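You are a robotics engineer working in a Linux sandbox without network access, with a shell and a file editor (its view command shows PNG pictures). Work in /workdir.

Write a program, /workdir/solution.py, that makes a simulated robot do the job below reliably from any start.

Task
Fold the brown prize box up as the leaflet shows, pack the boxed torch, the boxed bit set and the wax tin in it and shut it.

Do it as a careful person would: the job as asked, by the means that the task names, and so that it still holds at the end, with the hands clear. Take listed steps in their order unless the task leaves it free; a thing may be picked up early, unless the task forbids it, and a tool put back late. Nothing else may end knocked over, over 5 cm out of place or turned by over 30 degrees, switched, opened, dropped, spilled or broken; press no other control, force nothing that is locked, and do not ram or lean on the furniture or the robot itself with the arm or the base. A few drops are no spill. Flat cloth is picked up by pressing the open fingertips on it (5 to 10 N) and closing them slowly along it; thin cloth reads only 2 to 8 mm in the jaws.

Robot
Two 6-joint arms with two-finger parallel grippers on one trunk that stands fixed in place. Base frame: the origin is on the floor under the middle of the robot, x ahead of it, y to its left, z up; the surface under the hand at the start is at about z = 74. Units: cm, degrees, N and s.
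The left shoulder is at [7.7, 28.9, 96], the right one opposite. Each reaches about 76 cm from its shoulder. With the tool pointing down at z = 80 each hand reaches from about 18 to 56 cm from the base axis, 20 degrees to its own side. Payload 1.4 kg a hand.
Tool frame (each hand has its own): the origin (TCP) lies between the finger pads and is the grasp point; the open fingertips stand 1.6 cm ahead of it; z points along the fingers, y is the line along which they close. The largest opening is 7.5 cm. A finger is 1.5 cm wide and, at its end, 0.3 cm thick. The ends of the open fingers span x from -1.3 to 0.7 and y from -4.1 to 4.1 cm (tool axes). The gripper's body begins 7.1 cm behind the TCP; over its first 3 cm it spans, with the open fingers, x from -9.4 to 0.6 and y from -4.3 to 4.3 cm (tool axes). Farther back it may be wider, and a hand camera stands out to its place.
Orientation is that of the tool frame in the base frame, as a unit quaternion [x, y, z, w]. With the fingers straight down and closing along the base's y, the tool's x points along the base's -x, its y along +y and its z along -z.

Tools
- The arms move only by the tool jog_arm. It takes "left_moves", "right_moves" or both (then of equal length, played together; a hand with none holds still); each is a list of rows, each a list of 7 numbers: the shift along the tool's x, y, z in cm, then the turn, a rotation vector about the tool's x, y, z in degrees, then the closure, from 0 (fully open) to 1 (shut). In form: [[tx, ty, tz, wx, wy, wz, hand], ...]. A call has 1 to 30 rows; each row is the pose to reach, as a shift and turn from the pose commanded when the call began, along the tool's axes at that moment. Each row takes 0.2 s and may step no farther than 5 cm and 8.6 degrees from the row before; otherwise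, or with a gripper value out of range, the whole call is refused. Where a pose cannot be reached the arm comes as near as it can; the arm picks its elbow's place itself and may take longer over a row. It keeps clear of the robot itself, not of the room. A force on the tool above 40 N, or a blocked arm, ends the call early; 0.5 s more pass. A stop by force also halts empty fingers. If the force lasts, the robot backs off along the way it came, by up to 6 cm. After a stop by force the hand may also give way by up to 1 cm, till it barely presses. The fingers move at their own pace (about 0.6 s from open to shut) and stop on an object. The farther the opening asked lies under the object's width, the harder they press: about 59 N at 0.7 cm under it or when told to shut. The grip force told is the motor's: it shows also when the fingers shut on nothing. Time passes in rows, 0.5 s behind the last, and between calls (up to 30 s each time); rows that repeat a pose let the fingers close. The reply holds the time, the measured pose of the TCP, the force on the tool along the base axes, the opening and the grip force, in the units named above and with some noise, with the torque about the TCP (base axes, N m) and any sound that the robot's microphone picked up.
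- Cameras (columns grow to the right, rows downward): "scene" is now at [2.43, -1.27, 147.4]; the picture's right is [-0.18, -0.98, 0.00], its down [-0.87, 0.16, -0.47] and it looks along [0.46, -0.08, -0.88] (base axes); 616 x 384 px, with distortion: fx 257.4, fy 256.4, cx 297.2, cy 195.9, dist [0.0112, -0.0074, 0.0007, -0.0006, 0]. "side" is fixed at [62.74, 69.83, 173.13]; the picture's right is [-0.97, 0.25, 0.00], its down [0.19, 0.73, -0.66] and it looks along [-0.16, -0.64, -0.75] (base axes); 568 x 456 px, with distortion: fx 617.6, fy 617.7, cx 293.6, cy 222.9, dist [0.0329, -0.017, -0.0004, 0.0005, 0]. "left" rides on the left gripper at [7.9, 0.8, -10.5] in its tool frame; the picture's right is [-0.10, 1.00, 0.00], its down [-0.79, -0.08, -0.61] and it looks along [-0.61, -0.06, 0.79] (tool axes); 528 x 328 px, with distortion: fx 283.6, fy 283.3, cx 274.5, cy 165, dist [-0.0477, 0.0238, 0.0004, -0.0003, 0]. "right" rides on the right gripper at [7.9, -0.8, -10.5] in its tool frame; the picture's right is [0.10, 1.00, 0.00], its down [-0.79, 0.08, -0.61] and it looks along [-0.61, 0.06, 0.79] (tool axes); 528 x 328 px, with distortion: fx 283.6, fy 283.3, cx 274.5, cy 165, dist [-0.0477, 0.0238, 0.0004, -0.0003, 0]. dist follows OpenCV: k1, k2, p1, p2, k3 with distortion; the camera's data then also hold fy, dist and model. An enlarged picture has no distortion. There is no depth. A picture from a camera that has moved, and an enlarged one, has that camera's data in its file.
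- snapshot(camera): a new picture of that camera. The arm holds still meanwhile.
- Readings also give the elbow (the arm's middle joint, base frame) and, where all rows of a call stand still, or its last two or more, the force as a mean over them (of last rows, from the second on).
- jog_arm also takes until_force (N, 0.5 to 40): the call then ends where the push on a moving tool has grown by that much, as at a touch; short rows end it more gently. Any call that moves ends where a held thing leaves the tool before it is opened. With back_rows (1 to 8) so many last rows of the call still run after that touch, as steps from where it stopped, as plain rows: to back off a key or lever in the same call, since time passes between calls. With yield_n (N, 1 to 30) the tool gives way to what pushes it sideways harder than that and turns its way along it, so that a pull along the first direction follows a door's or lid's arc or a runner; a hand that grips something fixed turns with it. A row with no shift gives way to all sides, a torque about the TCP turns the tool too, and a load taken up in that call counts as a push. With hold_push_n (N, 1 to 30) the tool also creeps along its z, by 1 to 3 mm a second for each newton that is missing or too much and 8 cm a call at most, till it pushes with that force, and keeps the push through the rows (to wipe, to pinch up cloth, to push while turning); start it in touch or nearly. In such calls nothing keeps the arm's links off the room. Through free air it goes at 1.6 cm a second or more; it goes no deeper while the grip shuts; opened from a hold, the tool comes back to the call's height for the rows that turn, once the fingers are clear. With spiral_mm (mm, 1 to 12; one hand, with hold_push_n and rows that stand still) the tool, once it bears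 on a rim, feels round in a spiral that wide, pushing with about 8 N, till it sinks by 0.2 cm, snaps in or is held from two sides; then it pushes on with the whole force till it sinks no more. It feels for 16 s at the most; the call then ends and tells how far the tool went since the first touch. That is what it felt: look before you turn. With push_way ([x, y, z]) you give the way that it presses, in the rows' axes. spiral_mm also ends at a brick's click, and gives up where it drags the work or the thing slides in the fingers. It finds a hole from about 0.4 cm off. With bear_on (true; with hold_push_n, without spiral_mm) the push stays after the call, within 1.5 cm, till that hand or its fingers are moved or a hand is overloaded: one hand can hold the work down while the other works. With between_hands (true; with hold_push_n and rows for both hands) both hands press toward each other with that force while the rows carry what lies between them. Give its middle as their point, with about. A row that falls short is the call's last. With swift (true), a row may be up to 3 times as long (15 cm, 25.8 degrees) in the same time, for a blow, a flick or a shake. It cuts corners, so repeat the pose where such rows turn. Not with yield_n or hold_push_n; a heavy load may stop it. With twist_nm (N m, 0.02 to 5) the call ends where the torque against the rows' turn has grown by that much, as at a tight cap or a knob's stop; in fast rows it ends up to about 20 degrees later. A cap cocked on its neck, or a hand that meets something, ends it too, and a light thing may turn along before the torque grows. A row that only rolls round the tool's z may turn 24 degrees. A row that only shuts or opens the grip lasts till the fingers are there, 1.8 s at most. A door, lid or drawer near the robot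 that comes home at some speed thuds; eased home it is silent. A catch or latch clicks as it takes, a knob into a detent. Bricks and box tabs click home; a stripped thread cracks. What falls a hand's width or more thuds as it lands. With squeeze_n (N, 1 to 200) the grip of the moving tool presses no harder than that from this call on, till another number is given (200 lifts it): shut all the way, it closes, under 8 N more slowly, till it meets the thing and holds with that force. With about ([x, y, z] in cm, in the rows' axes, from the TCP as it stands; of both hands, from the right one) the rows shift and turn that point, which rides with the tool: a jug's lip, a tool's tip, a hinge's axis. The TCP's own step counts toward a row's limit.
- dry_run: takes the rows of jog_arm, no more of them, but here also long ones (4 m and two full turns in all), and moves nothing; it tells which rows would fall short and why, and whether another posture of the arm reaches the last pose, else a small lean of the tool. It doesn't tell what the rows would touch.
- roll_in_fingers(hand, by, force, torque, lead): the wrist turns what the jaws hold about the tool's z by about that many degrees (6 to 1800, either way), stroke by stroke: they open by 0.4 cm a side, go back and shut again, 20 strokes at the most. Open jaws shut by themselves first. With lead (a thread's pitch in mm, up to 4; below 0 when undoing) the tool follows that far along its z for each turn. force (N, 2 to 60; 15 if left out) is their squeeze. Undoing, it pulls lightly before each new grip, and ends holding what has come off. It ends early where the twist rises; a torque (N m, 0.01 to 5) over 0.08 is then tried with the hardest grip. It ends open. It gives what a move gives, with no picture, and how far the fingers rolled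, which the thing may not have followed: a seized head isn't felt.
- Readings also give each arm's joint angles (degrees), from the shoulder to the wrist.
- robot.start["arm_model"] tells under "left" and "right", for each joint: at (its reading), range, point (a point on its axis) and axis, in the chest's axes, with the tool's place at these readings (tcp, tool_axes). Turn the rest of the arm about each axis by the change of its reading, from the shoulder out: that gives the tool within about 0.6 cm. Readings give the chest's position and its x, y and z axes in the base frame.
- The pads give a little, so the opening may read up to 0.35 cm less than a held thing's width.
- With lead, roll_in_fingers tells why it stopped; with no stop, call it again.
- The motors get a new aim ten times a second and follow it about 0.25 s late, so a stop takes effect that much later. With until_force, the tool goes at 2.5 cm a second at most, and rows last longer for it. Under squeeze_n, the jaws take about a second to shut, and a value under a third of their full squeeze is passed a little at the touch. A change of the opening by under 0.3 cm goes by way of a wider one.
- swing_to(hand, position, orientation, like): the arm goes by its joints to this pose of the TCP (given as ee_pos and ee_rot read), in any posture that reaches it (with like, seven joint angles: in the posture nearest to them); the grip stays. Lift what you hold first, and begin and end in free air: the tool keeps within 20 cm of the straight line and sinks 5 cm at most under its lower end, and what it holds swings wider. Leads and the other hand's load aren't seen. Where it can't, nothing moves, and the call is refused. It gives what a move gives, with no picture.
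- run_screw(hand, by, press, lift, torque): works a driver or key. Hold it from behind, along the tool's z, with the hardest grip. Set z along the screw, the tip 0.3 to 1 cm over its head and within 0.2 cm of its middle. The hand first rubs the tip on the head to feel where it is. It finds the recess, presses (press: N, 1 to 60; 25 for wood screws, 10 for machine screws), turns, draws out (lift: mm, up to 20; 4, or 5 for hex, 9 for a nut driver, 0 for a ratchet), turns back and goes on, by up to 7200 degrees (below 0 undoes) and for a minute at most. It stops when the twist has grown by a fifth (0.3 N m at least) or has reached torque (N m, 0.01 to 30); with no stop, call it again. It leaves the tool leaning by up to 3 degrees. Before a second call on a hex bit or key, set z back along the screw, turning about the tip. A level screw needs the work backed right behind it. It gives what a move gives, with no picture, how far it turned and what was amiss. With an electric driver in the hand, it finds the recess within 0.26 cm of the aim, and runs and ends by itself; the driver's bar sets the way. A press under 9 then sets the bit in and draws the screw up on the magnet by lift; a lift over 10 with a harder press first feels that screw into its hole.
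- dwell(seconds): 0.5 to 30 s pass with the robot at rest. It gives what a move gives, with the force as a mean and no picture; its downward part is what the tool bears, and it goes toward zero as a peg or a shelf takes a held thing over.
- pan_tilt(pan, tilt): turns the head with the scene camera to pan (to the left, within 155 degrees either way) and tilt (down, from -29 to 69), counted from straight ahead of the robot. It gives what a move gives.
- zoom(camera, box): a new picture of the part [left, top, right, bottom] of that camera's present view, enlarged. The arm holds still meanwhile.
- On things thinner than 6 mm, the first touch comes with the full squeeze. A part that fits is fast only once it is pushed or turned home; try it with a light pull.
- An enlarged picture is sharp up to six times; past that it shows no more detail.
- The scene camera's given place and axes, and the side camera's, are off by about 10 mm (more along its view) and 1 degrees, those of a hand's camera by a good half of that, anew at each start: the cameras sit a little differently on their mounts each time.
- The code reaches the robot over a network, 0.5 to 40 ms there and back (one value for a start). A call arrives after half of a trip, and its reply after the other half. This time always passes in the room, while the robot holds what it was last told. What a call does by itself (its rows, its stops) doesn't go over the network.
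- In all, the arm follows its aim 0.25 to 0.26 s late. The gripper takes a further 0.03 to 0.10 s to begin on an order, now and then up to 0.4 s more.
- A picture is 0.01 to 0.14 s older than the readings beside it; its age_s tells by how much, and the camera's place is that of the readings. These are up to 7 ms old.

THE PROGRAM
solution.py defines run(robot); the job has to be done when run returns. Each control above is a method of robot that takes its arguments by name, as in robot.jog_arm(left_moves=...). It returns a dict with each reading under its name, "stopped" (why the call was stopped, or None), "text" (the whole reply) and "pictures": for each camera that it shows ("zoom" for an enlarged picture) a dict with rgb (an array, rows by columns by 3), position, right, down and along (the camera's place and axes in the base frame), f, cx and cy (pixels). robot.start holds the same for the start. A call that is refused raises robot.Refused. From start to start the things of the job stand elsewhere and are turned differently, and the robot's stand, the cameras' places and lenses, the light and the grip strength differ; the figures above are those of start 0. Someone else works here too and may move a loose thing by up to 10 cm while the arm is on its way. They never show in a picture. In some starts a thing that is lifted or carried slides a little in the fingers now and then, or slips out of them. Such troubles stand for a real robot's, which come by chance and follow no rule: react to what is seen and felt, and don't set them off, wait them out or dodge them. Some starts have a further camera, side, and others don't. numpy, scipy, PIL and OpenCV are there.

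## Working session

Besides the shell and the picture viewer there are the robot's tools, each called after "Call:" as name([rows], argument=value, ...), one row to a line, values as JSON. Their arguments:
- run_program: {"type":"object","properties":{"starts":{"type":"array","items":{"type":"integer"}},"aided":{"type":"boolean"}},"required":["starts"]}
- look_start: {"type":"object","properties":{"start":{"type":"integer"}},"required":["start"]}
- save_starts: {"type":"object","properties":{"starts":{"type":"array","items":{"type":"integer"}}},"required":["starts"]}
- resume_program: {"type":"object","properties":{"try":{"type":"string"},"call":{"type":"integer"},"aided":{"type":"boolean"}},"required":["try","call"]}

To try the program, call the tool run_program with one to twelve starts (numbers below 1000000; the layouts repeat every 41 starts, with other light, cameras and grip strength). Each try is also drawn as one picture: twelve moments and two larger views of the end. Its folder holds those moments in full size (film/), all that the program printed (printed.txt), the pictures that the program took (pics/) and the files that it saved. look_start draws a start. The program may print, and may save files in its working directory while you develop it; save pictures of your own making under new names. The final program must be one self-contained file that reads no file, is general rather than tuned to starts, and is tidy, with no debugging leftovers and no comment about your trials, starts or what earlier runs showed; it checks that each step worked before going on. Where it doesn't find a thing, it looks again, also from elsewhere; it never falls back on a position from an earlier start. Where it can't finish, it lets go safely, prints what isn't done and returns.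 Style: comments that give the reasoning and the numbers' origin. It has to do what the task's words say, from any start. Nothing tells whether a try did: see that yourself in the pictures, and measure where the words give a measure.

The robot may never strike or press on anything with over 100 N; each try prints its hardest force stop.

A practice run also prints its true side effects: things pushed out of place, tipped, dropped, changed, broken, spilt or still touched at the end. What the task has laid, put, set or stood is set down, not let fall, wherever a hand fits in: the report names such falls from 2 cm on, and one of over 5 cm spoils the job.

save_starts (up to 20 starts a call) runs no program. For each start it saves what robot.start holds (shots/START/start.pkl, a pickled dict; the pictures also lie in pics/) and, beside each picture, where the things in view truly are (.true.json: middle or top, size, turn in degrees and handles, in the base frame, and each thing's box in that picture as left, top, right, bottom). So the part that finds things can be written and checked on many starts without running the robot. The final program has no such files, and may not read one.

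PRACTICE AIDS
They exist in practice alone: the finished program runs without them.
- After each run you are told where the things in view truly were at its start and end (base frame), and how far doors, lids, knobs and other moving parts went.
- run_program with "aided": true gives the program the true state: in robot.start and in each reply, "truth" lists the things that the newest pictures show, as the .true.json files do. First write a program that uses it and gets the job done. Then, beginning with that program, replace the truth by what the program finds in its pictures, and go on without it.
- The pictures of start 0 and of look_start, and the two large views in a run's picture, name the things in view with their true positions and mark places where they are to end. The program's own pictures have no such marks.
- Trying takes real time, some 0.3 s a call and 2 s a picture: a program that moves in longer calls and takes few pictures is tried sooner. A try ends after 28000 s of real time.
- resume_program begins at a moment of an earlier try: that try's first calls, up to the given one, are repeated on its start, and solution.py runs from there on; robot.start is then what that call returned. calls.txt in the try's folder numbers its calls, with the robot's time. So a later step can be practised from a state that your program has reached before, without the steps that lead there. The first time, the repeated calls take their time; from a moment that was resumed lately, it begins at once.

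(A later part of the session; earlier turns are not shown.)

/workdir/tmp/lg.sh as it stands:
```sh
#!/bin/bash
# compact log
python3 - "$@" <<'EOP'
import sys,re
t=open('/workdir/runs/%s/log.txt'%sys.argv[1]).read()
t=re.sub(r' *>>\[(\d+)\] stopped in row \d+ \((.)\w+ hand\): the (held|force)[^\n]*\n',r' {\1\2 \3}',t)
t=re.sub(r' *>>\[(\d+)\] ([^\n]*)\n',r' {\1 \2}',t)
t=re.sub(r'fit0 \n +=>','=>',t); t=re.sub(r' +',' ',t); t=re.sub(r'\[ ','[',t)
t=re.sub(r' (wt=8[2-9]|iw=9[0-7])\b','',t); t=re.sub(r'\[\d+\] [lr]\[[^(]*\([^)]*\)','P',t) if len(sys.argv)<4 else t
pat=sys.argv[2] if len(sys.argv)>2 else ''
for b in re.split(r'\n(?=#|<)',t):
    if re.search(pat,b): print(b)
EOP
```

```bash
cd /workdir && bash tmp/lg.sh 096_start29 | cut -c1-220 | head -120
```

```text
look (49.0,-20.5,-31.0) leaf (70.1,-3.7,-5.0) edge (32.0,-20.2,-1.0) -34 33
cal left 165/0.4 145/0.3 194/0.3 89/0.3 199/0.4 128/0.5 77/0.4 127/0.4 114/0.4 146/0.4 117/0.4 [-0.2 0.2 0.5 -0.9 -1.9 -2.2 -0.2 -0.5 -0.3]
=> [37 58s] (49.1,-20.6,-31.2) T (49.1,-20.6,-31.2) 
cal right 120/0.7 157/0.4 89/0.4 87/0.5 139/0.5 124/0.4 113/0.4 132/0.3 70/0.4 121/0.7 91/0.5 106/0.5 [-0.1 -0. 1.5 -4.4 -2.1 0.1 -1.8 -0.5 0.1]
=> [65 111s] (49.1,-20.6,-31.2) T (49.1,-20.6,-31.2) 
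room [70.12 -3.68 74. ] -5.01825497813258 [32. -20.2 74. ] -1.01825497813258 -33.607223822808365 32.698093184636804
<0.80 r[-9 0]z[-1 0]> #66 move to (45.5,-17.5,-4.0) <0.88 l[-5 3]z[-3 5] r[0 -19]z[0 0]> => [75 130s] (46.9,-18.4,-16.5) T (47.0,-18.4,-16.5) 
#75 lift near side <0.79 r[-9 0]z[-1 0]> | sq:0/6.7 9:19/6.3 | sq:5/6.5 14:33/6.2 | sq:14/6.4 14:42/6.0 => [101 180s] (46.8,-18.4,-16.5) ns=18 T (46.9,-18.4,-16.4) 
<0.07 r[-10 0]z[-3 -3]> #102 move to (45.5,-17.5,-4.0) <0.94 l[-4 3]z[-1 3] r[0 -19]z[0 0]> => [111 201s] (46.2,-17.8,-10.1) T (46.3,-17.7,-10.3) 
#111 bend near side <0.06 r[-10 -2]z[-3 -3]> 0.22:71e0.5,0.2 0.18:119e0.9,0.3 => [122 227s] (46.9,-17.8,-10.3) ns=69 T (47.0,-17.8,-10.6) 
<0.75 l[-12 0]z[-3 1] r[5 -18]z[0 0]> #123 move to (39.5,-16.0,-4.0) <0.93 l[-4 3]z[-2 2] r[4 -15]z[0 0]> => [132 246s] (41.1,-16.3,-5.7) T (41.2,-16.3,-6.0) ns=68 
#132 bend near side <0.76 l[-11 0]z[-3 1] r[5 -18]z[0 0]> held:137,e0.1,0.4 => [143 274s] (41.1,-16.3,-5.7) ns=81 T (41.3,-16.2,-6.0) ns=79 
#143 lift far side <0.75 r[9 0]z[1 0]> | sq:0/6.4 9:19/6.3 | sq:5/6.6 14:33/6.3 | sq:13/6.7 14:42/6.0 => [171 324s] (41.0,-16.3,-5.7) fs=20 T (41.2,-16.2,-6.1) ns=79 
#171 bend far side <0.45 r[10 0]z[1 0]> 0.33:80e0.1,-0.0 0.26:137e0.1,0.1 => [182 354s] (41.1,-16.1,-5.5) fs=77 T (41.3,-16.1,-5.9) ns=79 fs=79 
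#182 bend near front ear <0.48 r[-9 11]z[-1 -6] l[0 14]z[3 5]> held:142,80e-0.2,0.0 => [194 390s] (40.8,-16.2,-6.2) nfe=84 T (41.0,-16.1,-6.7) ns=76 nfe=82 fs=79 
#194 bend far front ear TROUBLE NoRoom the hands have no room to work together
[195] (41.4,-15.1,-5.6) ns=76 nfe=82 fs=79
=> [197 390s] (40.8,-16.1,-6.2) T (41.0,-16.1,-6.7) ns=76 nfe=82 fs=79 
<0.25 l[9 11]z[1 6] r[-5 -18]z[0 0]> #198 move to (39.5,-16.0,4.0) <1.00 l[-4 3]z[0 0] r[0 -19]z[0 0]> => [207 412s] (40.5,-16.2,-2.0) T (40.7,-16.1,-2.3) ns=76 nfe=81 fs=79 
#207 bend far front ear <0.31 l[9 11]z[1 6] r[-5 -18]z[0 0]> held:101,78e0.1,-0.0 => [218 444s] (40.6,-16.2,-2.0) ns=77 ffe=57 T (40.7,-16.1,-2.3) nfe=81 
#218 bend far front ear <0.64 l[7 11]z[-2 2] r[5 -18]z[0 0]> held:146,73e-0.1,-0.3 => [229 471s] (40.6,-16.2,-2.1) fs=74 ffe=83 T (40.7,-16.1,-2.3) nfe=81 
#229 crease inner wall <0.27 l[-2 13]z[0 1] r[5 -6]z[0 -6]> |:4,2,1e0.2,-0.5 |:7,5,4e0.4,0.0 |:10,9,8e0.5,0.4 |:19,13,11e0.0,-0.7 :64,9,8e-0.4,0.2 :91,1,-1e0.5,0.2 :23,10,85e0.1,-0.4 => [252 524s] (40.6,-16.0,-1.8) fw=43
#252 roll front wall <0.66 l[-4 7]z[-6 0] r[7 7]z[0 0]> <0.76 l[-4 13]z[-2 6] r[-4 -4]z[-2 -3]> :86,4,62,88e-0.2,0.1 0:84,7,81,88,76e-0.6,-0.2 1:93,7,83,103,76/3.8 9:93,10,88,103,79/3.7 {276r force}0:90,23,125,90,86/2.9 
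P wt=50 nfe=90 ffe=90
fit19 
```

```bash
cd /workdir && ls runs/096_start29 runs/096_start29/film && tail -c 2500 runs/096_start29/log.txt && echo ---- && tail -20 runs/096_start29/printed.txt | cut -c1-250; sed -n '268,300p' runs/096_start29/calls.txt | cut -c1-200
```

```text
runs/096_start29:
calls.txt
film
film.png
index.pkl
log.txt
peek_0195.png
peek_0288.png
pics
printed.txt
solution.py
states.pkl
view_0003.pkl
view_0005.pkl
view_0006.pkl
view_0007.pkl
view_0009.pkl
view_0011.pkl
view_0013.pkl
view_0015.pkl
view_0017.pkl
view_0019.pkl
view_0022.pkl
view_0024.pkl
view_0026.pkl
view_0028.pkl
view_0030.pkl
view_0032.pkl
view_0036.pkl
view_0037.pkl
view_0039.pkl
view_0041.pkl
view_0043.pkl
view_0045.pkl
view_0047.pkl
view_0049.pkl
view_0051.pkl
view_0054.pkl
view_0056.pkl
view_0058.pkl
view_0060.pkl
view_0062.pkl
view_0064.pkl
view_0065.pkl
view_0069.pkl
view_0074.pkl
view_0075.pkl
view_0078.pkl
view_0100.pkl
view_0101.pkl
view_0105.pkl
view_0110.pkl
view_0111.pkl
view_0114.pkl
view_0121.pkl
view_0122.pkl
view_0126.pkl
view_0131.pkl
view_0132.pkl
view_0135.pkl
view_0142.pkl
view_0143.pkl
view_0146.pkl
view_0170.pkl
view_0171.pkl
view_0174.pkl
view_0181.pkl
view_0182.pkl
view_0185.pkl
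view_0193.pkl
view_0194.pkl
view_0196.pkl
view_0197.pkl
view_0201.pkl
view_0206.pkl
view_0207.pkl
view_0210.pkl
view_0217.pkl
view_0218.pkl
view_0221.pkl
view_0228.pkl
view_0229.pkl
view_0232.pkl
view_0251.pkl
view_0252.pkl
view_0256.pkl
view_0296.pkl
view_0298.pkl
view_0300.pkl
view_0302.pkl
view_0304.pkl
view_0306.pkl
view_0308.pkl
view_0309.pkl
view_0310.pkl

runs/096_start29/film:
00_0s.png
01_40s.png
02_72s.png
03_118s.png
04_165s.png
05_247s.png
06_325s.png
07_437s.png
08_472s.png
09_583s.png
10_591s.png
11_598s.png
) fs=20 T (41.2,-16.2,-6.1) ns=79 
#171 bend far side  <0.45 r[10  0]z[1 0]>  0.33:80e0.1,-0.0 0.26:137e0.1,0.1 fit0 
   => [182 354s] (41.1,-16.1,-5.5) fs=77 T (41.3,-16.1,-5.9) ns=79 fs=79 
#182 bend near front ear  <0.48 r[-9 11]z[-1 -6] l[ 0 14]z[3 5]>  held:142,80e-0.2,0.0 fit0 
   => [194 390s] (40.8,-16.2,-6.2) nfe=84 T (41.0,-16.1,-6.7) ns=76 nfe=82 fs=79 
#194 bend far front ear  TROUBLE NoRoom the hands have no room to work together
[195]  (41.4,-15.1,-5.6) ns=76 nfe=82 fs=79
fit0 
   => [197 390s] (40.8,-16.1,-6.2)  T (41.0,-16.1,-6.7) ns=76 nfe=82 fs=79 
<0.25 l[ 9 11]z[1 6] r[ -5 -18]z[0 0]> #198 move to (39.5,-16.0,4.0)  <1.00 l[-4  3]z[0 0] r[  0 -19]z[0 0]>  fit0 
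   => [207 412s] (40.5,-16.2,-2.0)  T (40.7,-16.1,-2.3) ns=76 nfe=81 fs=79 
#207 bend far front ear  <0.31 l[ 9 11]z[1 6] r[ -5 -18]z[0 0]>  held:101,78e0.1,-0.0 fit0 
   => [218 444s] (40.6,-16.2,-2.0) ns=77 ffe=57 T (40.7,-16.1,-2.3) nfe=81 
#218 bend far front ear  <0.64 l[ 7 11]z[-2  2] r[  5 -18]z[0 0]>  held:146,73e-0.1,-0.3 fit0 
   => [229 471s] (40.6,-16.2,-2.1) fs=74 ffe=83 T (40.7,-16.1,-2.3) nfe=81 
#229 crease inner wall  <0.27 l[-2 13]z[0 1] r[ 5 -6]z[ 0 -6]>  |:4,2,1e0.2,-0.5 |:7,5,4e0.4,0.0 |:10,9,8e0.5,0.4 |:19,13,11e0.0,-0.7 :64,9,8e-0.4,0.2 :91,1,-1e0.5,0.2 :23,10,85e0.1,-0.4 fit0 
   => [252 524s] (40.6,-16.0,-1.8) fw=43 wt=3 iw=48 T (40.7,-16.0,-2.0) nfe=82 
#252 roll front wall  <0.66 l[-4  7]z[-6  0] r[7 7]z[0 0]> <0.76 l[-4 13]z[-2  6] r[-4 -4]z[-2 -3]>  :86,4,62,88e-0.2,0.1 0:84,7,81,88,76e-0.6,-0.2 1:93,7,83,103,76/3.8 9:93,10,88,103,79/3.7   >>[276] stopped in row 1 (right hand): the force on the tool passed its limit at 40 N (the readings are from after the stop); the commanded pose is now the me
0:90,23,125,90,86/2.9 0:90,30,126,90,86e-0.6,-2.3 0:90,31,126,90,86e-0.5,-1.8   >>[283] right hand out of reach, approached as far as the arm can: row 9 (row 9: the arm would meet the other arm; short by 0.7 cm and 0.0 degrees)
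  >>[283] stopped in row 9 (left hand): the held thing left the tool; the commanded pose is now the measured one
  >>[284] stopped (left hand): the held thing left the tool; the commanded pose is now the measured one
  >>[286] right hand out of reach, approached as far as the arm can: row 3 (row 3: the arm would meet the other arm; short by 0.6 cm and 0.0 degrees)
TROUBLE Trouble a move was stopped (out of reach)
[288]  l[-4.2  7.9  2.2]e[0.2 0.1 0. ]o1.5 r[-4.8 -3.7  5.3]e[-0.  -0.1 -0. ]o0.0 (41.1,-14.1,-1.1) wt=50 nfe=90 ffe=90
fit19 ----
 mo liNS mo beNS mo beNS liFS beFS beNFE beFFE!N mo beFFE beFFE crIW roFW!T GAVE UP the box was not found
end call 310 t 596.1 cpu 68
268 546.2 s jog_arm
269 546.9 s jog_arm
270 547.6 s jog_arm
271 548.4 s jog_arm
272 549.3 s jog_arm
273 550.0 s jog_arm
274 550.8 s jog_arm
275 551.5 s jog_arm
276 553.2 s jog_arm
277 554.6 s swing_to
278 555.4 s swing_to
279 559.9 s jog_arm
280 561.2 s jog_arm
281 562.1 s jog_arm
282 564.4 s jog_arm
283 567.0 s jog_arm
284 567.9 s swing_to
285 568.6 s swing_to
286 570.1 s jog_arm
287 571.4 s swing_to
288 571.4 s zoom
289 572.9 s jog_arm
290 574.9 s jog_arm
291 576.4 s jog_arm
292 578.1 s jog_arm
293 578.9 s swing_to
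294 582.8 s jog_arm
295 585.1 s jog_arm
296 585.2 s zoom
297 588.1 s pan_tilt
298 588.1 s snapshot
299 590.1 s pan_tilt
300 590.1 s snapshot
```

```bash
cd /workdir && cat src/90_job.py src/40_rig.py
```

```text
# ------------------------------------------------------------------ the job

MOST_TRIES = 6          # at any one step
# Poses of the box (x, y, turn) to choose from, and those at which both arms have the most room
# before and after the front wall is rolled.
BOX_POSES = V(*product(np.arange(26, 50, 1.5), np.arange(-28, 12, 1.5), range(-40, 41, 4)))
HANDIEST = {False: V(38, -10, -3), True: V(35.5, -7, 14)}
FARTHEST_RIGHT = -26    # with the blank beyond this y, the left hand gets too few views of it
IN_SIGHT = 16           # where the box comes nearer than this x, the arms' plate hides more than a corner of it


def carried(points, poses, back=False):
    """Points of the box frame as they lie with the box at each of these poses, or the other way round."""
    flat, origins, turns = points[:, :2] @ (1, 1j), poses[:, :2] @ (1, 1j), np.exp(1j * np.radians(poses[:, 2]))
    flat = (flat[:, None] - origins) / turns if back else flat[:, None] * turns + origins
    return np.stack([flat.real, flat.imag, 0 * flat.real], -1)


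class Job(Packer):
    """Decides what to do next, and where the box should lie for it."""

    def __init__(self, robot):
        super().__init__(robot)
        self.tries = Counter()

    def awkwardness(self, poses):
        """A cost for having the box at each of these poses."""
        card, shape = self.card, Card(Pose(), self.card.angles)
        # The table must lie under the fingers that pin the floor and that lift the near flaps.
        supported = [(-7, -4, 0), (-7, 3, 0)]
        supported += [(-13.5, 0, 0)] * int(card.angles["near side"] < 45)
        supported += [(-2, 18, 0)] * int(card.angles["front wall"] < 15 and card.angles["far front ear"] > 60)
        supported += [(-12.5, -19, 0)] * int(card.rolled and card.angles["near wing"] < 45)
        overhang = -self.inside_edge(carried(V(*supported), poses)).min(0)
        corners = carried(shape.corners, poses)
        leaflet = -(self.leaflet.inv() @ corners)[..., 0].max(0)
        items = np.full(len(poses), 9.0)
        for item, share in product([item for item in self.items if not item.packed], (0.5, 1)):
            rim = carried(item.pose @ item.rim, share * poses + (1 - share) * V(*card.pose.p[:2], card.pose.yaw), back=True)
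            gaps = shape.distance(rim.reshape(-1, 3), ["floor", *ROLLED]).reshape(rim.shape[:2])
            if not card.rolled:         # a finger has to get in before the inner wall's edge
                gaps = np.minimum(gaps, np.linalg.norm(rim - V(0, 17.5, 0), axis=2) - 1.2)
            items = np.minimum(items, gaps.min(0) + 2 * (1 - share))
        lacks = V(overhang / 0.6, (5.5 - self.inside_edge(poses)) / 0.3, (5.5 - leaflet) / 2, (2.5 - leaflet) / 0.3,
                  (1.8 - items) / 0.3, (self.along_table(corners).max(0) + 1 - self.clutter) / 0.3,
                  (IN_SIGHT - corners[..., 0].min(0)) / 1.5)
        return (((poses - HANDIEST[card.rolled]) / V(4, 4, 8)) ** 2).sum(1) + (np.maximum(lacks, 0) ** 2).sum(0)

    def better_pose(self, do, cramped):
        """The handiest pose of the box at which a rehearsal finds a way to do the step, if that
        is worth the move or the arms are too cramped where it now lies."""
        real = self.card
        *costs, present = self.awkwardness(np.vstack([BOX_POSES, V(*real.pose.p[:2], real.pose.yaw)]))
        failed = [real.pose] if cramped else []
        try:
            for k in np.argsort(costs):
                if len(failed) > 12 or (costs[k] > present - 2 and not cramped):
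                    break
                pose = on_table(*BOX_POSES[k])
                if not any((pose.gap(tried) < V(2.5, 7)).all() for tried in failed):
                    self.card, self.rehearsing = Card(pose, real.angles), True
                    with suppress(Trouble):
                        do()
                    failed.append(pose)
        except Ready:
            return self.card.pose
        finally:
            self.card, self.rehearsing = real, False
        return None

    def let_go(self):
        """From wherever a stroke broke off: stop pressing, free the fingers and lift them clear."""
        for hand, arm in sorted(self.arms.items(), key=lambda pair: -pair[1].push[2]):      # the pinning hand last
            if arm.tip.p[2] < TABLE + 20:
                self.withdraw(hand, 7, min(arm.opening + 1.5, FULL_OPENING))

    def flap_step(self, name, most):
        """Lift a flap until the jaws can take it, then bend it over."""
        angle, extra = self.card.angles[name], 5 * self.tries["bend the " + name]
        if name in EARS or "side" in name and angle >= 45:
            return "bend the " + name, {name: 85}, lambda: self.turn_stroke(name, most)
        # Low angles are hard to see, and those of the far flaps read too small.
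        doubt = 2 * max(self.tries["lift the " + name] - self.tries["bend the " + name], 0)
        doubt += min(angle, 4) * name.startswith("far")
        if lifts := sum(int(angle + doubt < least) for least in ((4, 9, 16) if "side" in name else (5, 16))):
            return "lift the " + name, {name: 24}, lambda: self.lift_stroke(name, lifts)
        return "bend the " + name, {name: 77}, lambda: self.clamp_stroke(name, min(most + extra, 150))

    def next_step(self):
        """The first thing on the leaflet that is still to do: its name, the angles that it
        should leave, and how to do it."""
        card, angles = self.card, self.card.angles

        def short(name, enough):
            return angles[name] < enough - 4 * self.tries["bend the " + name]

        if not card.rolled:
            for side in SIDES:
                if short(side + " side", 80) and angles[side + " front ear"] < 25:
                    return self.flap_step(side + " side", 146)
            for name in "near front ear", "far front ear":
                if short(name, 72):
                    return self.flap_step(name, 147)
            if angles["wall top"] + angles["inner wall"] < 25:
                return "crease the inner wall", dict(zip(FRONT_CHAIN, (46, 4, 46))), self.crease_stroke
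            if angles["front wall"] < 36:
                return "raise the front wall", {"front wall": 52}, self.raise_stroke
            return "roll the front wall", ROLLED, self.front_stroke
        if not self.clicked and self.tries["lock the tabs"] < 2:
            return "lock the tabs", dict(zip(FRONT_CHAIN, (52, 20, 70))), self.front_stroke
        for name in "near back ear", "far back ear":
            # An ear that stands short of about 80 degrees wedges the back wall down.
            if short(name, 77 + 4 * self.tries["lift the lid"] if card.lid_turn < 13 else 64) and card.lid_turn < 80:
                return self.flap_step(name, 150)
        if card.lid_turn < 13:
            for name, most, enough in ("near wing", 135, 62), ("far wing", 135, 62), ("lid flap", 150, 70):
                if short(name, enough):
                    return self.flap_step(name, most)
            return "lift the lid", {"back wall": 18, "lid": 4}, self.lid_lift
        if card.lid_turn < 40:
            return "raise the back wall", {"back wall": 48, "lid": 7, "near back ear": 86, "far back ear": 86}, self.back_stroke
        for item in self.items:
            if card.lid_turn < 80 and (item is self.fallen or not item.packed):
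                return "pack the " + item.name, {}, lambda: self.pack_stroke(item)
        if card.lid_turn < 172 or min(angles[name] for name in (*WINGS, "lid flap")) < 50:
            return "shut the lid", SHUT, self.shut_stroke
        return None

    def attempt(self, do, outcome):
        """Do a step and see what came of it. Returns the trouble that it ran into, if any."""
        before, trouble, self.fallen = self.card, None, None
        try:
            do()
            self.card = self.card.bent(outcome)
        except (Trouble, self.robot.Refused) as error:
            trouble = error
            self.note_trouble(error)
            self.let_go()
        self.wary = not isinstance(trouble, Moved)          # a false alarm must not come again and again
        self.observe(self.card.bent(outcome), before)
        return trouble

    def fetch_stroke(self):
        """Put aside an item that lies where the blank is wanted. If there is none, drag the blank there."""
        wanted = Card(on_table(*HANDIEST[False]))

        def gap(item, pose):
            return wanted.distance(pose @ item.rim).min()

        for item in sorted(self.items, key=lambda item: gap(item, item.pose)):
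            if (present := gap(item, item.pose)) < 4 and (places := self.free_places(item, "right", 56)):
                gaps = V(*[gap(item, place) for place in places])
                with suppress(NoRoom):
                    return self.carry(item, list(compress(places, gaps > max(present + 1.5, gaps.max() - 1.5))))
        self.drag(on_table(*BOX_POSES[self.awkwardness(BOX_POSES).argmin()]))

    def survey(self):
        """Find everything and calibrate both arms. A blank that lies under the right arm's foot, where the
        left hand can't go, is first fetched out by the right hand."""
        self.look_round()
        if self.card.pose.p[1] < FARTHEST_RIGHT:
            self.calibrate(self.arms["right"])
            for _ in range(2 * MOST_TRIES):
                if self.card.pose.p[1] < FARTHEST_RIGHT + 3:
                    self.note_step("fetch")
                    self.attempt(self.fetch_stroke, {})
            self.look_round()
        for arm in self.arms.values():
            self.calibrate(arm)

    def work(self):
        """Do step after step until the box is seen to be packed and shut."""
        trouble, rounds = None, Counter()
        while step := self.next_step():
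            what, outcome, do = step
            if self.tries[what] >= MOST_TRIES or rounds[what] >= 2 * MOST_TRIES:
                raise Trouble("could not " + what + (": %s" % trouble if trouble else ""))
            self.variety, self.demand = min(0.15 * self.tries[what], 0.4), 0 if rounds[what] < 2 else -2
            if goal := self.better_pose(do, isinstance(trouble, NoRoom)):
                self.note_step("move to", goal)
                self.attempt(lambda: (self.slide if self.card.rolled else self.drag)(goal), {})
            self.note_step(what)
            trouble = self.attempt(do, outcome)
            rounds[what] += 1
            self.tries[what] += not isinstance(trouble, (NoRoom, Moved))        # these come before anything is touched


def run(robot):
    job = Job(robot)
    try:
        job.survey()
        job.work()
        if not job.clicked:
            print("Not sure: the front wall stands, but its tabs were not heard to click.")
    except Exception as trouble:        # whatever went wrong, the hands must not be left pressing
        with suppress(Trouble, robot.Refused):
            job.let_go()
        print("Not done, the box is not folded, packed and shut: %s." % trouble)

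# ------------------------------------------------------------------ moving

# Balls (x, y, z, radius) about the fingertips that cover a hand, measured on pictures:
# first both fingers, then camera, stalk, motor, plug and the plate that carries the fingers.
FINGER = [(0, -0.4, 0.4), (0, -1.5, 0.55), (-1.3, -1.5, 0.55), (0, -3, 0.6), (-1.4, -3, 0.6), (-2.8, -3, 0.6),
          (-0.3, -5, 0.9), (-2.5, -5, 0.8), (-4.8, -5, 0.7), (-0.6, -7.3, 1.3), (-4, -7.3, 1.2), (-8.3, -7.4, 1.2)]
FINGER_BALLS = 2 * len(FINGER)
HAND_BALLS = np.array(
    [(x, side * (radius - 0.25), z, radius) for side in (-1, 1) for x, z, radius in FINGER]
    + [(7.9, 0, -12.4, 2.1), (4.5, 0, -13, 1.0), (1.5, 0, -13.5, 1.0), (-4.4, 0, -12.5, 3.2), (-4.4, 0, -16, 3.2),
       (-8.3, 0, -12.3, 2.2)] + [(x, y, -9.5, 1.7) for x in (-0.6, -4.4, -8.2) for y in (-3.1, 0, 3.1)])
ARM_GAP = 2.0       # the robot, reckoning without the calibration, refuses to bring its arms nearer
# The plate that carries the arms, drawn out to take in their feet. Its sheen is as brown as the card.
PLATE = V(*product((0, 14.6), (-48, 48), [96]))
ROW_LIMIT = V(4.9, 8.5)         # just under the shift and the turn that a row may make


def arm_balls(arm, q, opening, errors=None):
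    """Balls that cover hand, wrist and forearm."""
    errors = arm.errors if errors is None else errors
    joints, axis, tcp = arm.links(q + errors[:6])
    hand = HAND_BALLS[:, :3].copy()
    hand[:FINGER_BALLS, 1] += np.sign(hand[:FINGER_BALLS, 1]) * opening / 2
    centres = [(tcp @ TIP) @ hand, [joints[3], joints[3] + 4.5 * axis, joints[3] + 7 * axis],
               np.linspace(joints[2], joints[1], 7)]
    return np.c_[arm.stand(errors) @ np.vstack(centres), np.r_[HAND_BALLS[:, 3], 3.4, 3.4, 4.8, [3.8] * 7]]


def stop(pose, opening=None, force=(0, 0, 0), at=None):
    """A place on a path: fingertip pose, opening, and the force to exert at the point `at`."""
    arm = np.zeros(3) if at is None else at - pose.p
    return pose, opening, np.r_[force, np.cross(arm, force)]


def jog_row(start, pose, opening):
    step = start.inv() @ pose
    return np.r_[step.p, to_rotvec(step.R), np.clip(1 - opening / FULL_OPENING, 0, 1)].tolist()


def in_step(paths):
    """The hands' paths row by row, the shorter one drawn out so that they end together."""
    count = max(len(path) for path in paths.values())
    return [{hand: path[k * len(path) // count] for hand, path in paths.items()} for k in range(count)]


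class Rig:
    """The robot, moved and seen in true coordinates."""

    def __init__(self, robot):
        self.robot = robot
        self.arms = {hand: Arm(hand, robot.start) for hand in HANDS}
        self.lenses = {name: View(picture, camera_pose(picture)) for name, picture in robot.start["pictures"].items()}
        self.head_fix = Pose()          # from the head camera's given pose to its true one
        self.clicked = False

    def take(self, reply):
        """Note a reply's readings, and whether the tabs were heard to click."""
        for arm in self.arms.values():
            arm.read(reply)
        self.clicked |= bool(re.search(r"heard: .*click", reply["text"]))
        return reply

    def in_small_steps(self, rows, limit=ROW_LIMIT):
        """Rows of {hand: (pose, opening)}, with more put in wherever they lie too far apart."""
        steps = [{hand: (self.arms[hand].commanded, None) for hand in rows[0]}]
        for row in rows:
            last = steps[-1]
            parts = int(np.max([last[hand][0].gap(row[hand][0]) / limit for hand in row])) + 1
            steps += [{hand: (last[hand][0].toward(pose, share), opening) for hand, (pose, opening) in row.items()}
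                      for share in np.arange(1, parts + 1) / parts]
        return steps[1:]

    def play(self, paths, carrying=False, **options):
        """Run joint paths {hand: [(joints, opening, push), ...]} together, a row each. Returns why
        the robot stopped or fell short, or None."""
        if min(joint_margin(q) for path in paths.values() for q, *_ in path) < 1.0:
            raise Trouble("a pose is out of reach")
        rows = [{hand: (self.arms[hand].lead(q, push), opening) for hand, (q, opening, push) in aims.items()}
                for aims in in_step(paths)]
        # Card that only passes between the fingers, or the jolt with which a meant push begins,
        # is no reason to give a stroke up.
        harmless = [] if carrying else ["left the tool"] * 4
        harmless += ["passed its limit"] * any(push.any() for path in paths.values() for *_, push in path)
        while rows:
            rows, moves = self.in_small_steps(rows), {}
            for hand in rows[0]:
                arm, (poses, openings) = self.arms[hand], zip(*(row[hand] for row in rows[:30]))
                # The robot makes a change under 0.3 cm by way of a wider opening, which would let the card go.
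                if abs(V(*openings) - arm.asked_opening).max() < 0.32:
                    openings = [arm.asked_opening] * len(poses)
                moves[hand + "_moves"] = [jog_row(arm.commanded, *row) for row in zip(poses, openings)]
                arm.commanded, arm.asked_opening = poses[-1], openings[-1]
            try:
                reply = self.take(self.robot.jog_arm(**moves, **options))
                why = reply["stopped"] or ("out of reach" if "out of reach" in reply["text"] else None)
            except self.robot.Refused as refusal:
                why = str(refusal)
            if not why:
                rows = rows[30:]
            elif excuse := next((words for words in harmless if words in why), None):
                harmless.remove(excuse)
                still = {hand: (arm.commanded, arm.asked_opening) for hand, arm in self.arms.items()}
                rows = [{**still, **row} for row in rows[int(re.search(r"\d+", why + " 1")[0]) - 1:] or rows[-1:]]
                for arm in self.arms.values():          # a stop ends the push of both hands
                    arm.commanded, arm.lost = arm.read_pose, True
                    if arm.asked_opening and abs(arm.opening - arm.asked_opening) < 0.3:
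                        arm.asked_opening = arm.opening
                for hand in HANDS:
                    self.realign(hand)
                rows[:1] = self.in_small_steps(rows[:1], V(0.5, 2))         # taken up with a jolt, it would slip
            else:
                self.start_afresh()
                return why
        return None

    def dry_run(self, rows):
        """The hands that the robot would not let follow these rows of {hand: joints}."""
        moves = {}
        for hand in rows[0]:
            arm = self.arms[hand]
            moves[hand + "_moves"] = [jog_row(arm.commanded, arm.nominal_pose(row[hand]), 4) for row in rows]
        text = self.robot.dry_run(**moves)["text"]
        return [hand for hand in HANDS if hand + " hand would fall short" in text]

    def line(self, hand, stops, speed=10):
        """A joint path along straight lines through fingertip poses, at `speed` cm/s.
        Bare poses will do as stops."""
        arm = self.arms[hand]
        here, opening, push, path = arm.target, arm.asked_opening, arm.push, []
        for place in stops:
            there, wanted, load = stop(place) if isinstance(place, Pose) else place
            wanted = opening if wanted is None else wanted
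            distance, angle = here.gap(there)
            distance = max(distance, abs(wanted - opening) / 2)
            rows = int(max(distance / min(0.2 * speed, 3), angle / min(6, 1.5 * speed),
                           abs(load - push)[:3].max() / 3.6)) + 1
            for share in np.arange(1, rows + 1) / rows:
                path.append((arm.joints_for(here.toward(there, share)), opening + share * (wanted - opening),
                             push + share * (load - push)))
            here, opening, push = there, wanted, load
        return path

    def through(self, hand, postures, opening):
        """A path through these joint angles on which all joints turn evenly, easing in and out."""
        arm, path = self.arms[hand], []
        for start, end in zip([arm.aim] + postures, postures):
            poses = [arm.nominal_pose(q) for q in np.linspace(start, end, 5)]
            distance, angle = np.max([a.gap(b) for a, b in zip(poses, poses[1:])], 0) * 4
            rows = int(max(distance / 4.2, angle / 7.2)) + 1
            for share in np.minimum((np.arange(rows + 1) + 0.4) / rows, 1):
                path.append((start + share * (end - start), opening, np.zeros(6)))
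        return path

    def run(self, paths, **options):
        why = self.play(paths, **options)
        if why:
            raise Trouble("a move was stopped (%s)" % why)

    def go(self, hand, *stops, speed=10, **options):
        self.run({hand: self.line(hand, stops, speed)}, **options)

    def above_aim(self, hand):
        """How far the fingertips are held up above their aim."""
        return self.arms[hand].tip.p[2] - self.arms[hand].target.p[2]

    def withdraw(self, hand, height, opening):
        """Stop pressing, wherever the hand has got to, and lift it; a stretched arm also draws it in."""
        arm = self.arms[hand]
        arm.aim = in_range(arm.q)
        self.play({hand: [(arm.aim, opening, share * arm.push) for share in (0.7, 0.4, 0.1, 0, 0)]}, squeeze_n=200)
        clear = arm.tip.shifted(V(0, 0, height))
        if arm.margin(arm.joints_for(clear)) < 2:
            clear = clear.shifted(0.4 * height * unit((arm.foot - clear.p) * V(1, 1, 0)))
        self.play({hand: [(in_range(q), *rest) for q, *rest in self.line(hand, [clear], 6)]})

    def realign(self, hand):
        """A stop shifts the pose that the robot counts rows from by an untold amount.
        A move to a pose given outright makes it known again."""
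        arm = self.arms[hand]
        if arm.lost:
            with suppress(self.robot.Refused):
                reply = self.robot.swing_to(hand=hand, position=arm.commanded.p.tolist(),
                                            orientation=Rotation.from_matrix(arm.commanded.R).as_quat().tolist())
                arm.lost = False
                if self.take(reply)["stopped"]:
                    arm.resync()

    def start_afresh(self):
        """After a stop, go on from where the hands now are."""
        for hand, arm in self.arms.items():
            arm.resync()
            self.realign(hand)

    def wait(self, seconds):
        if self.take(self.robot.dwell(seconds=seconds))["stopped"]:
            self.start_afresh()

    def settle(self, *hands, tolerance=0.1):
        """Trim the command until the hands, in free air, are where they should be."""
        for _ in range(3):
            off = [self.arms[hand] for hand in hands
                   if self.arms[hand].tip.gap(self.arms[hand].target)[0] > tolerance]
            if not off:
                return
            for arm in off:
                miss = arm.aim - arm.link_angles
                overshot = (miss * arm.heading < 0) & (abs(miss) > 0.12)
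                arm.heading = np.where(overshot, np.sign(miss), arm.heading)
                arm.trim = np.clip(arm.trim + np.where(overshot, 0, miss), -1, 1)
            self.play({arm.name: [(arm.aim, arm.asked_opening, arm.push)] for arm in off})

    def hand_view(self, hand):
        arm = self.arms[hand]
        picture = self.robot.snapshot(camera=hand)["pictures"][hand]
        return View(picture, arm.true_camera(arm.link_angles, arm.errors))

    def head_view(self, points=None, margin=3):
        """The head camera's whole picture, or the part with these points and a margin, enlarged."""
        if points is None:
            picture = self.robot.snapshot(camera="scene")["pictures"]["scene"]
            self.lenses["scene"] = View(picture, camera_pose(picture))
        else:
            lens = self.lenses["scene"]
            pose, size = self.head_fix @ lens.pose, V(*lens.rgb.shape[1::-1])
            uv = lens.project(points, pose)
            extent = np.ptp(uv, axis=0) + 2 * margin * lens.focal / (pose.inv() @ points)[:, 2].mean()
            half = size / 2 * np.clip((extent / size).max(), 1 / 6, 1)
            centre = np.clip((uv.min(0) + uv.max(0)) / 2, half, size - half)
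            picture = self.robot.zoom(camera="scene", box=np.r_[centre - half, centre + half].tolist())["pictures"]["zoom"]
        return View(picture, self.head_fix @ camera_pose(picture), [PLATE])
```

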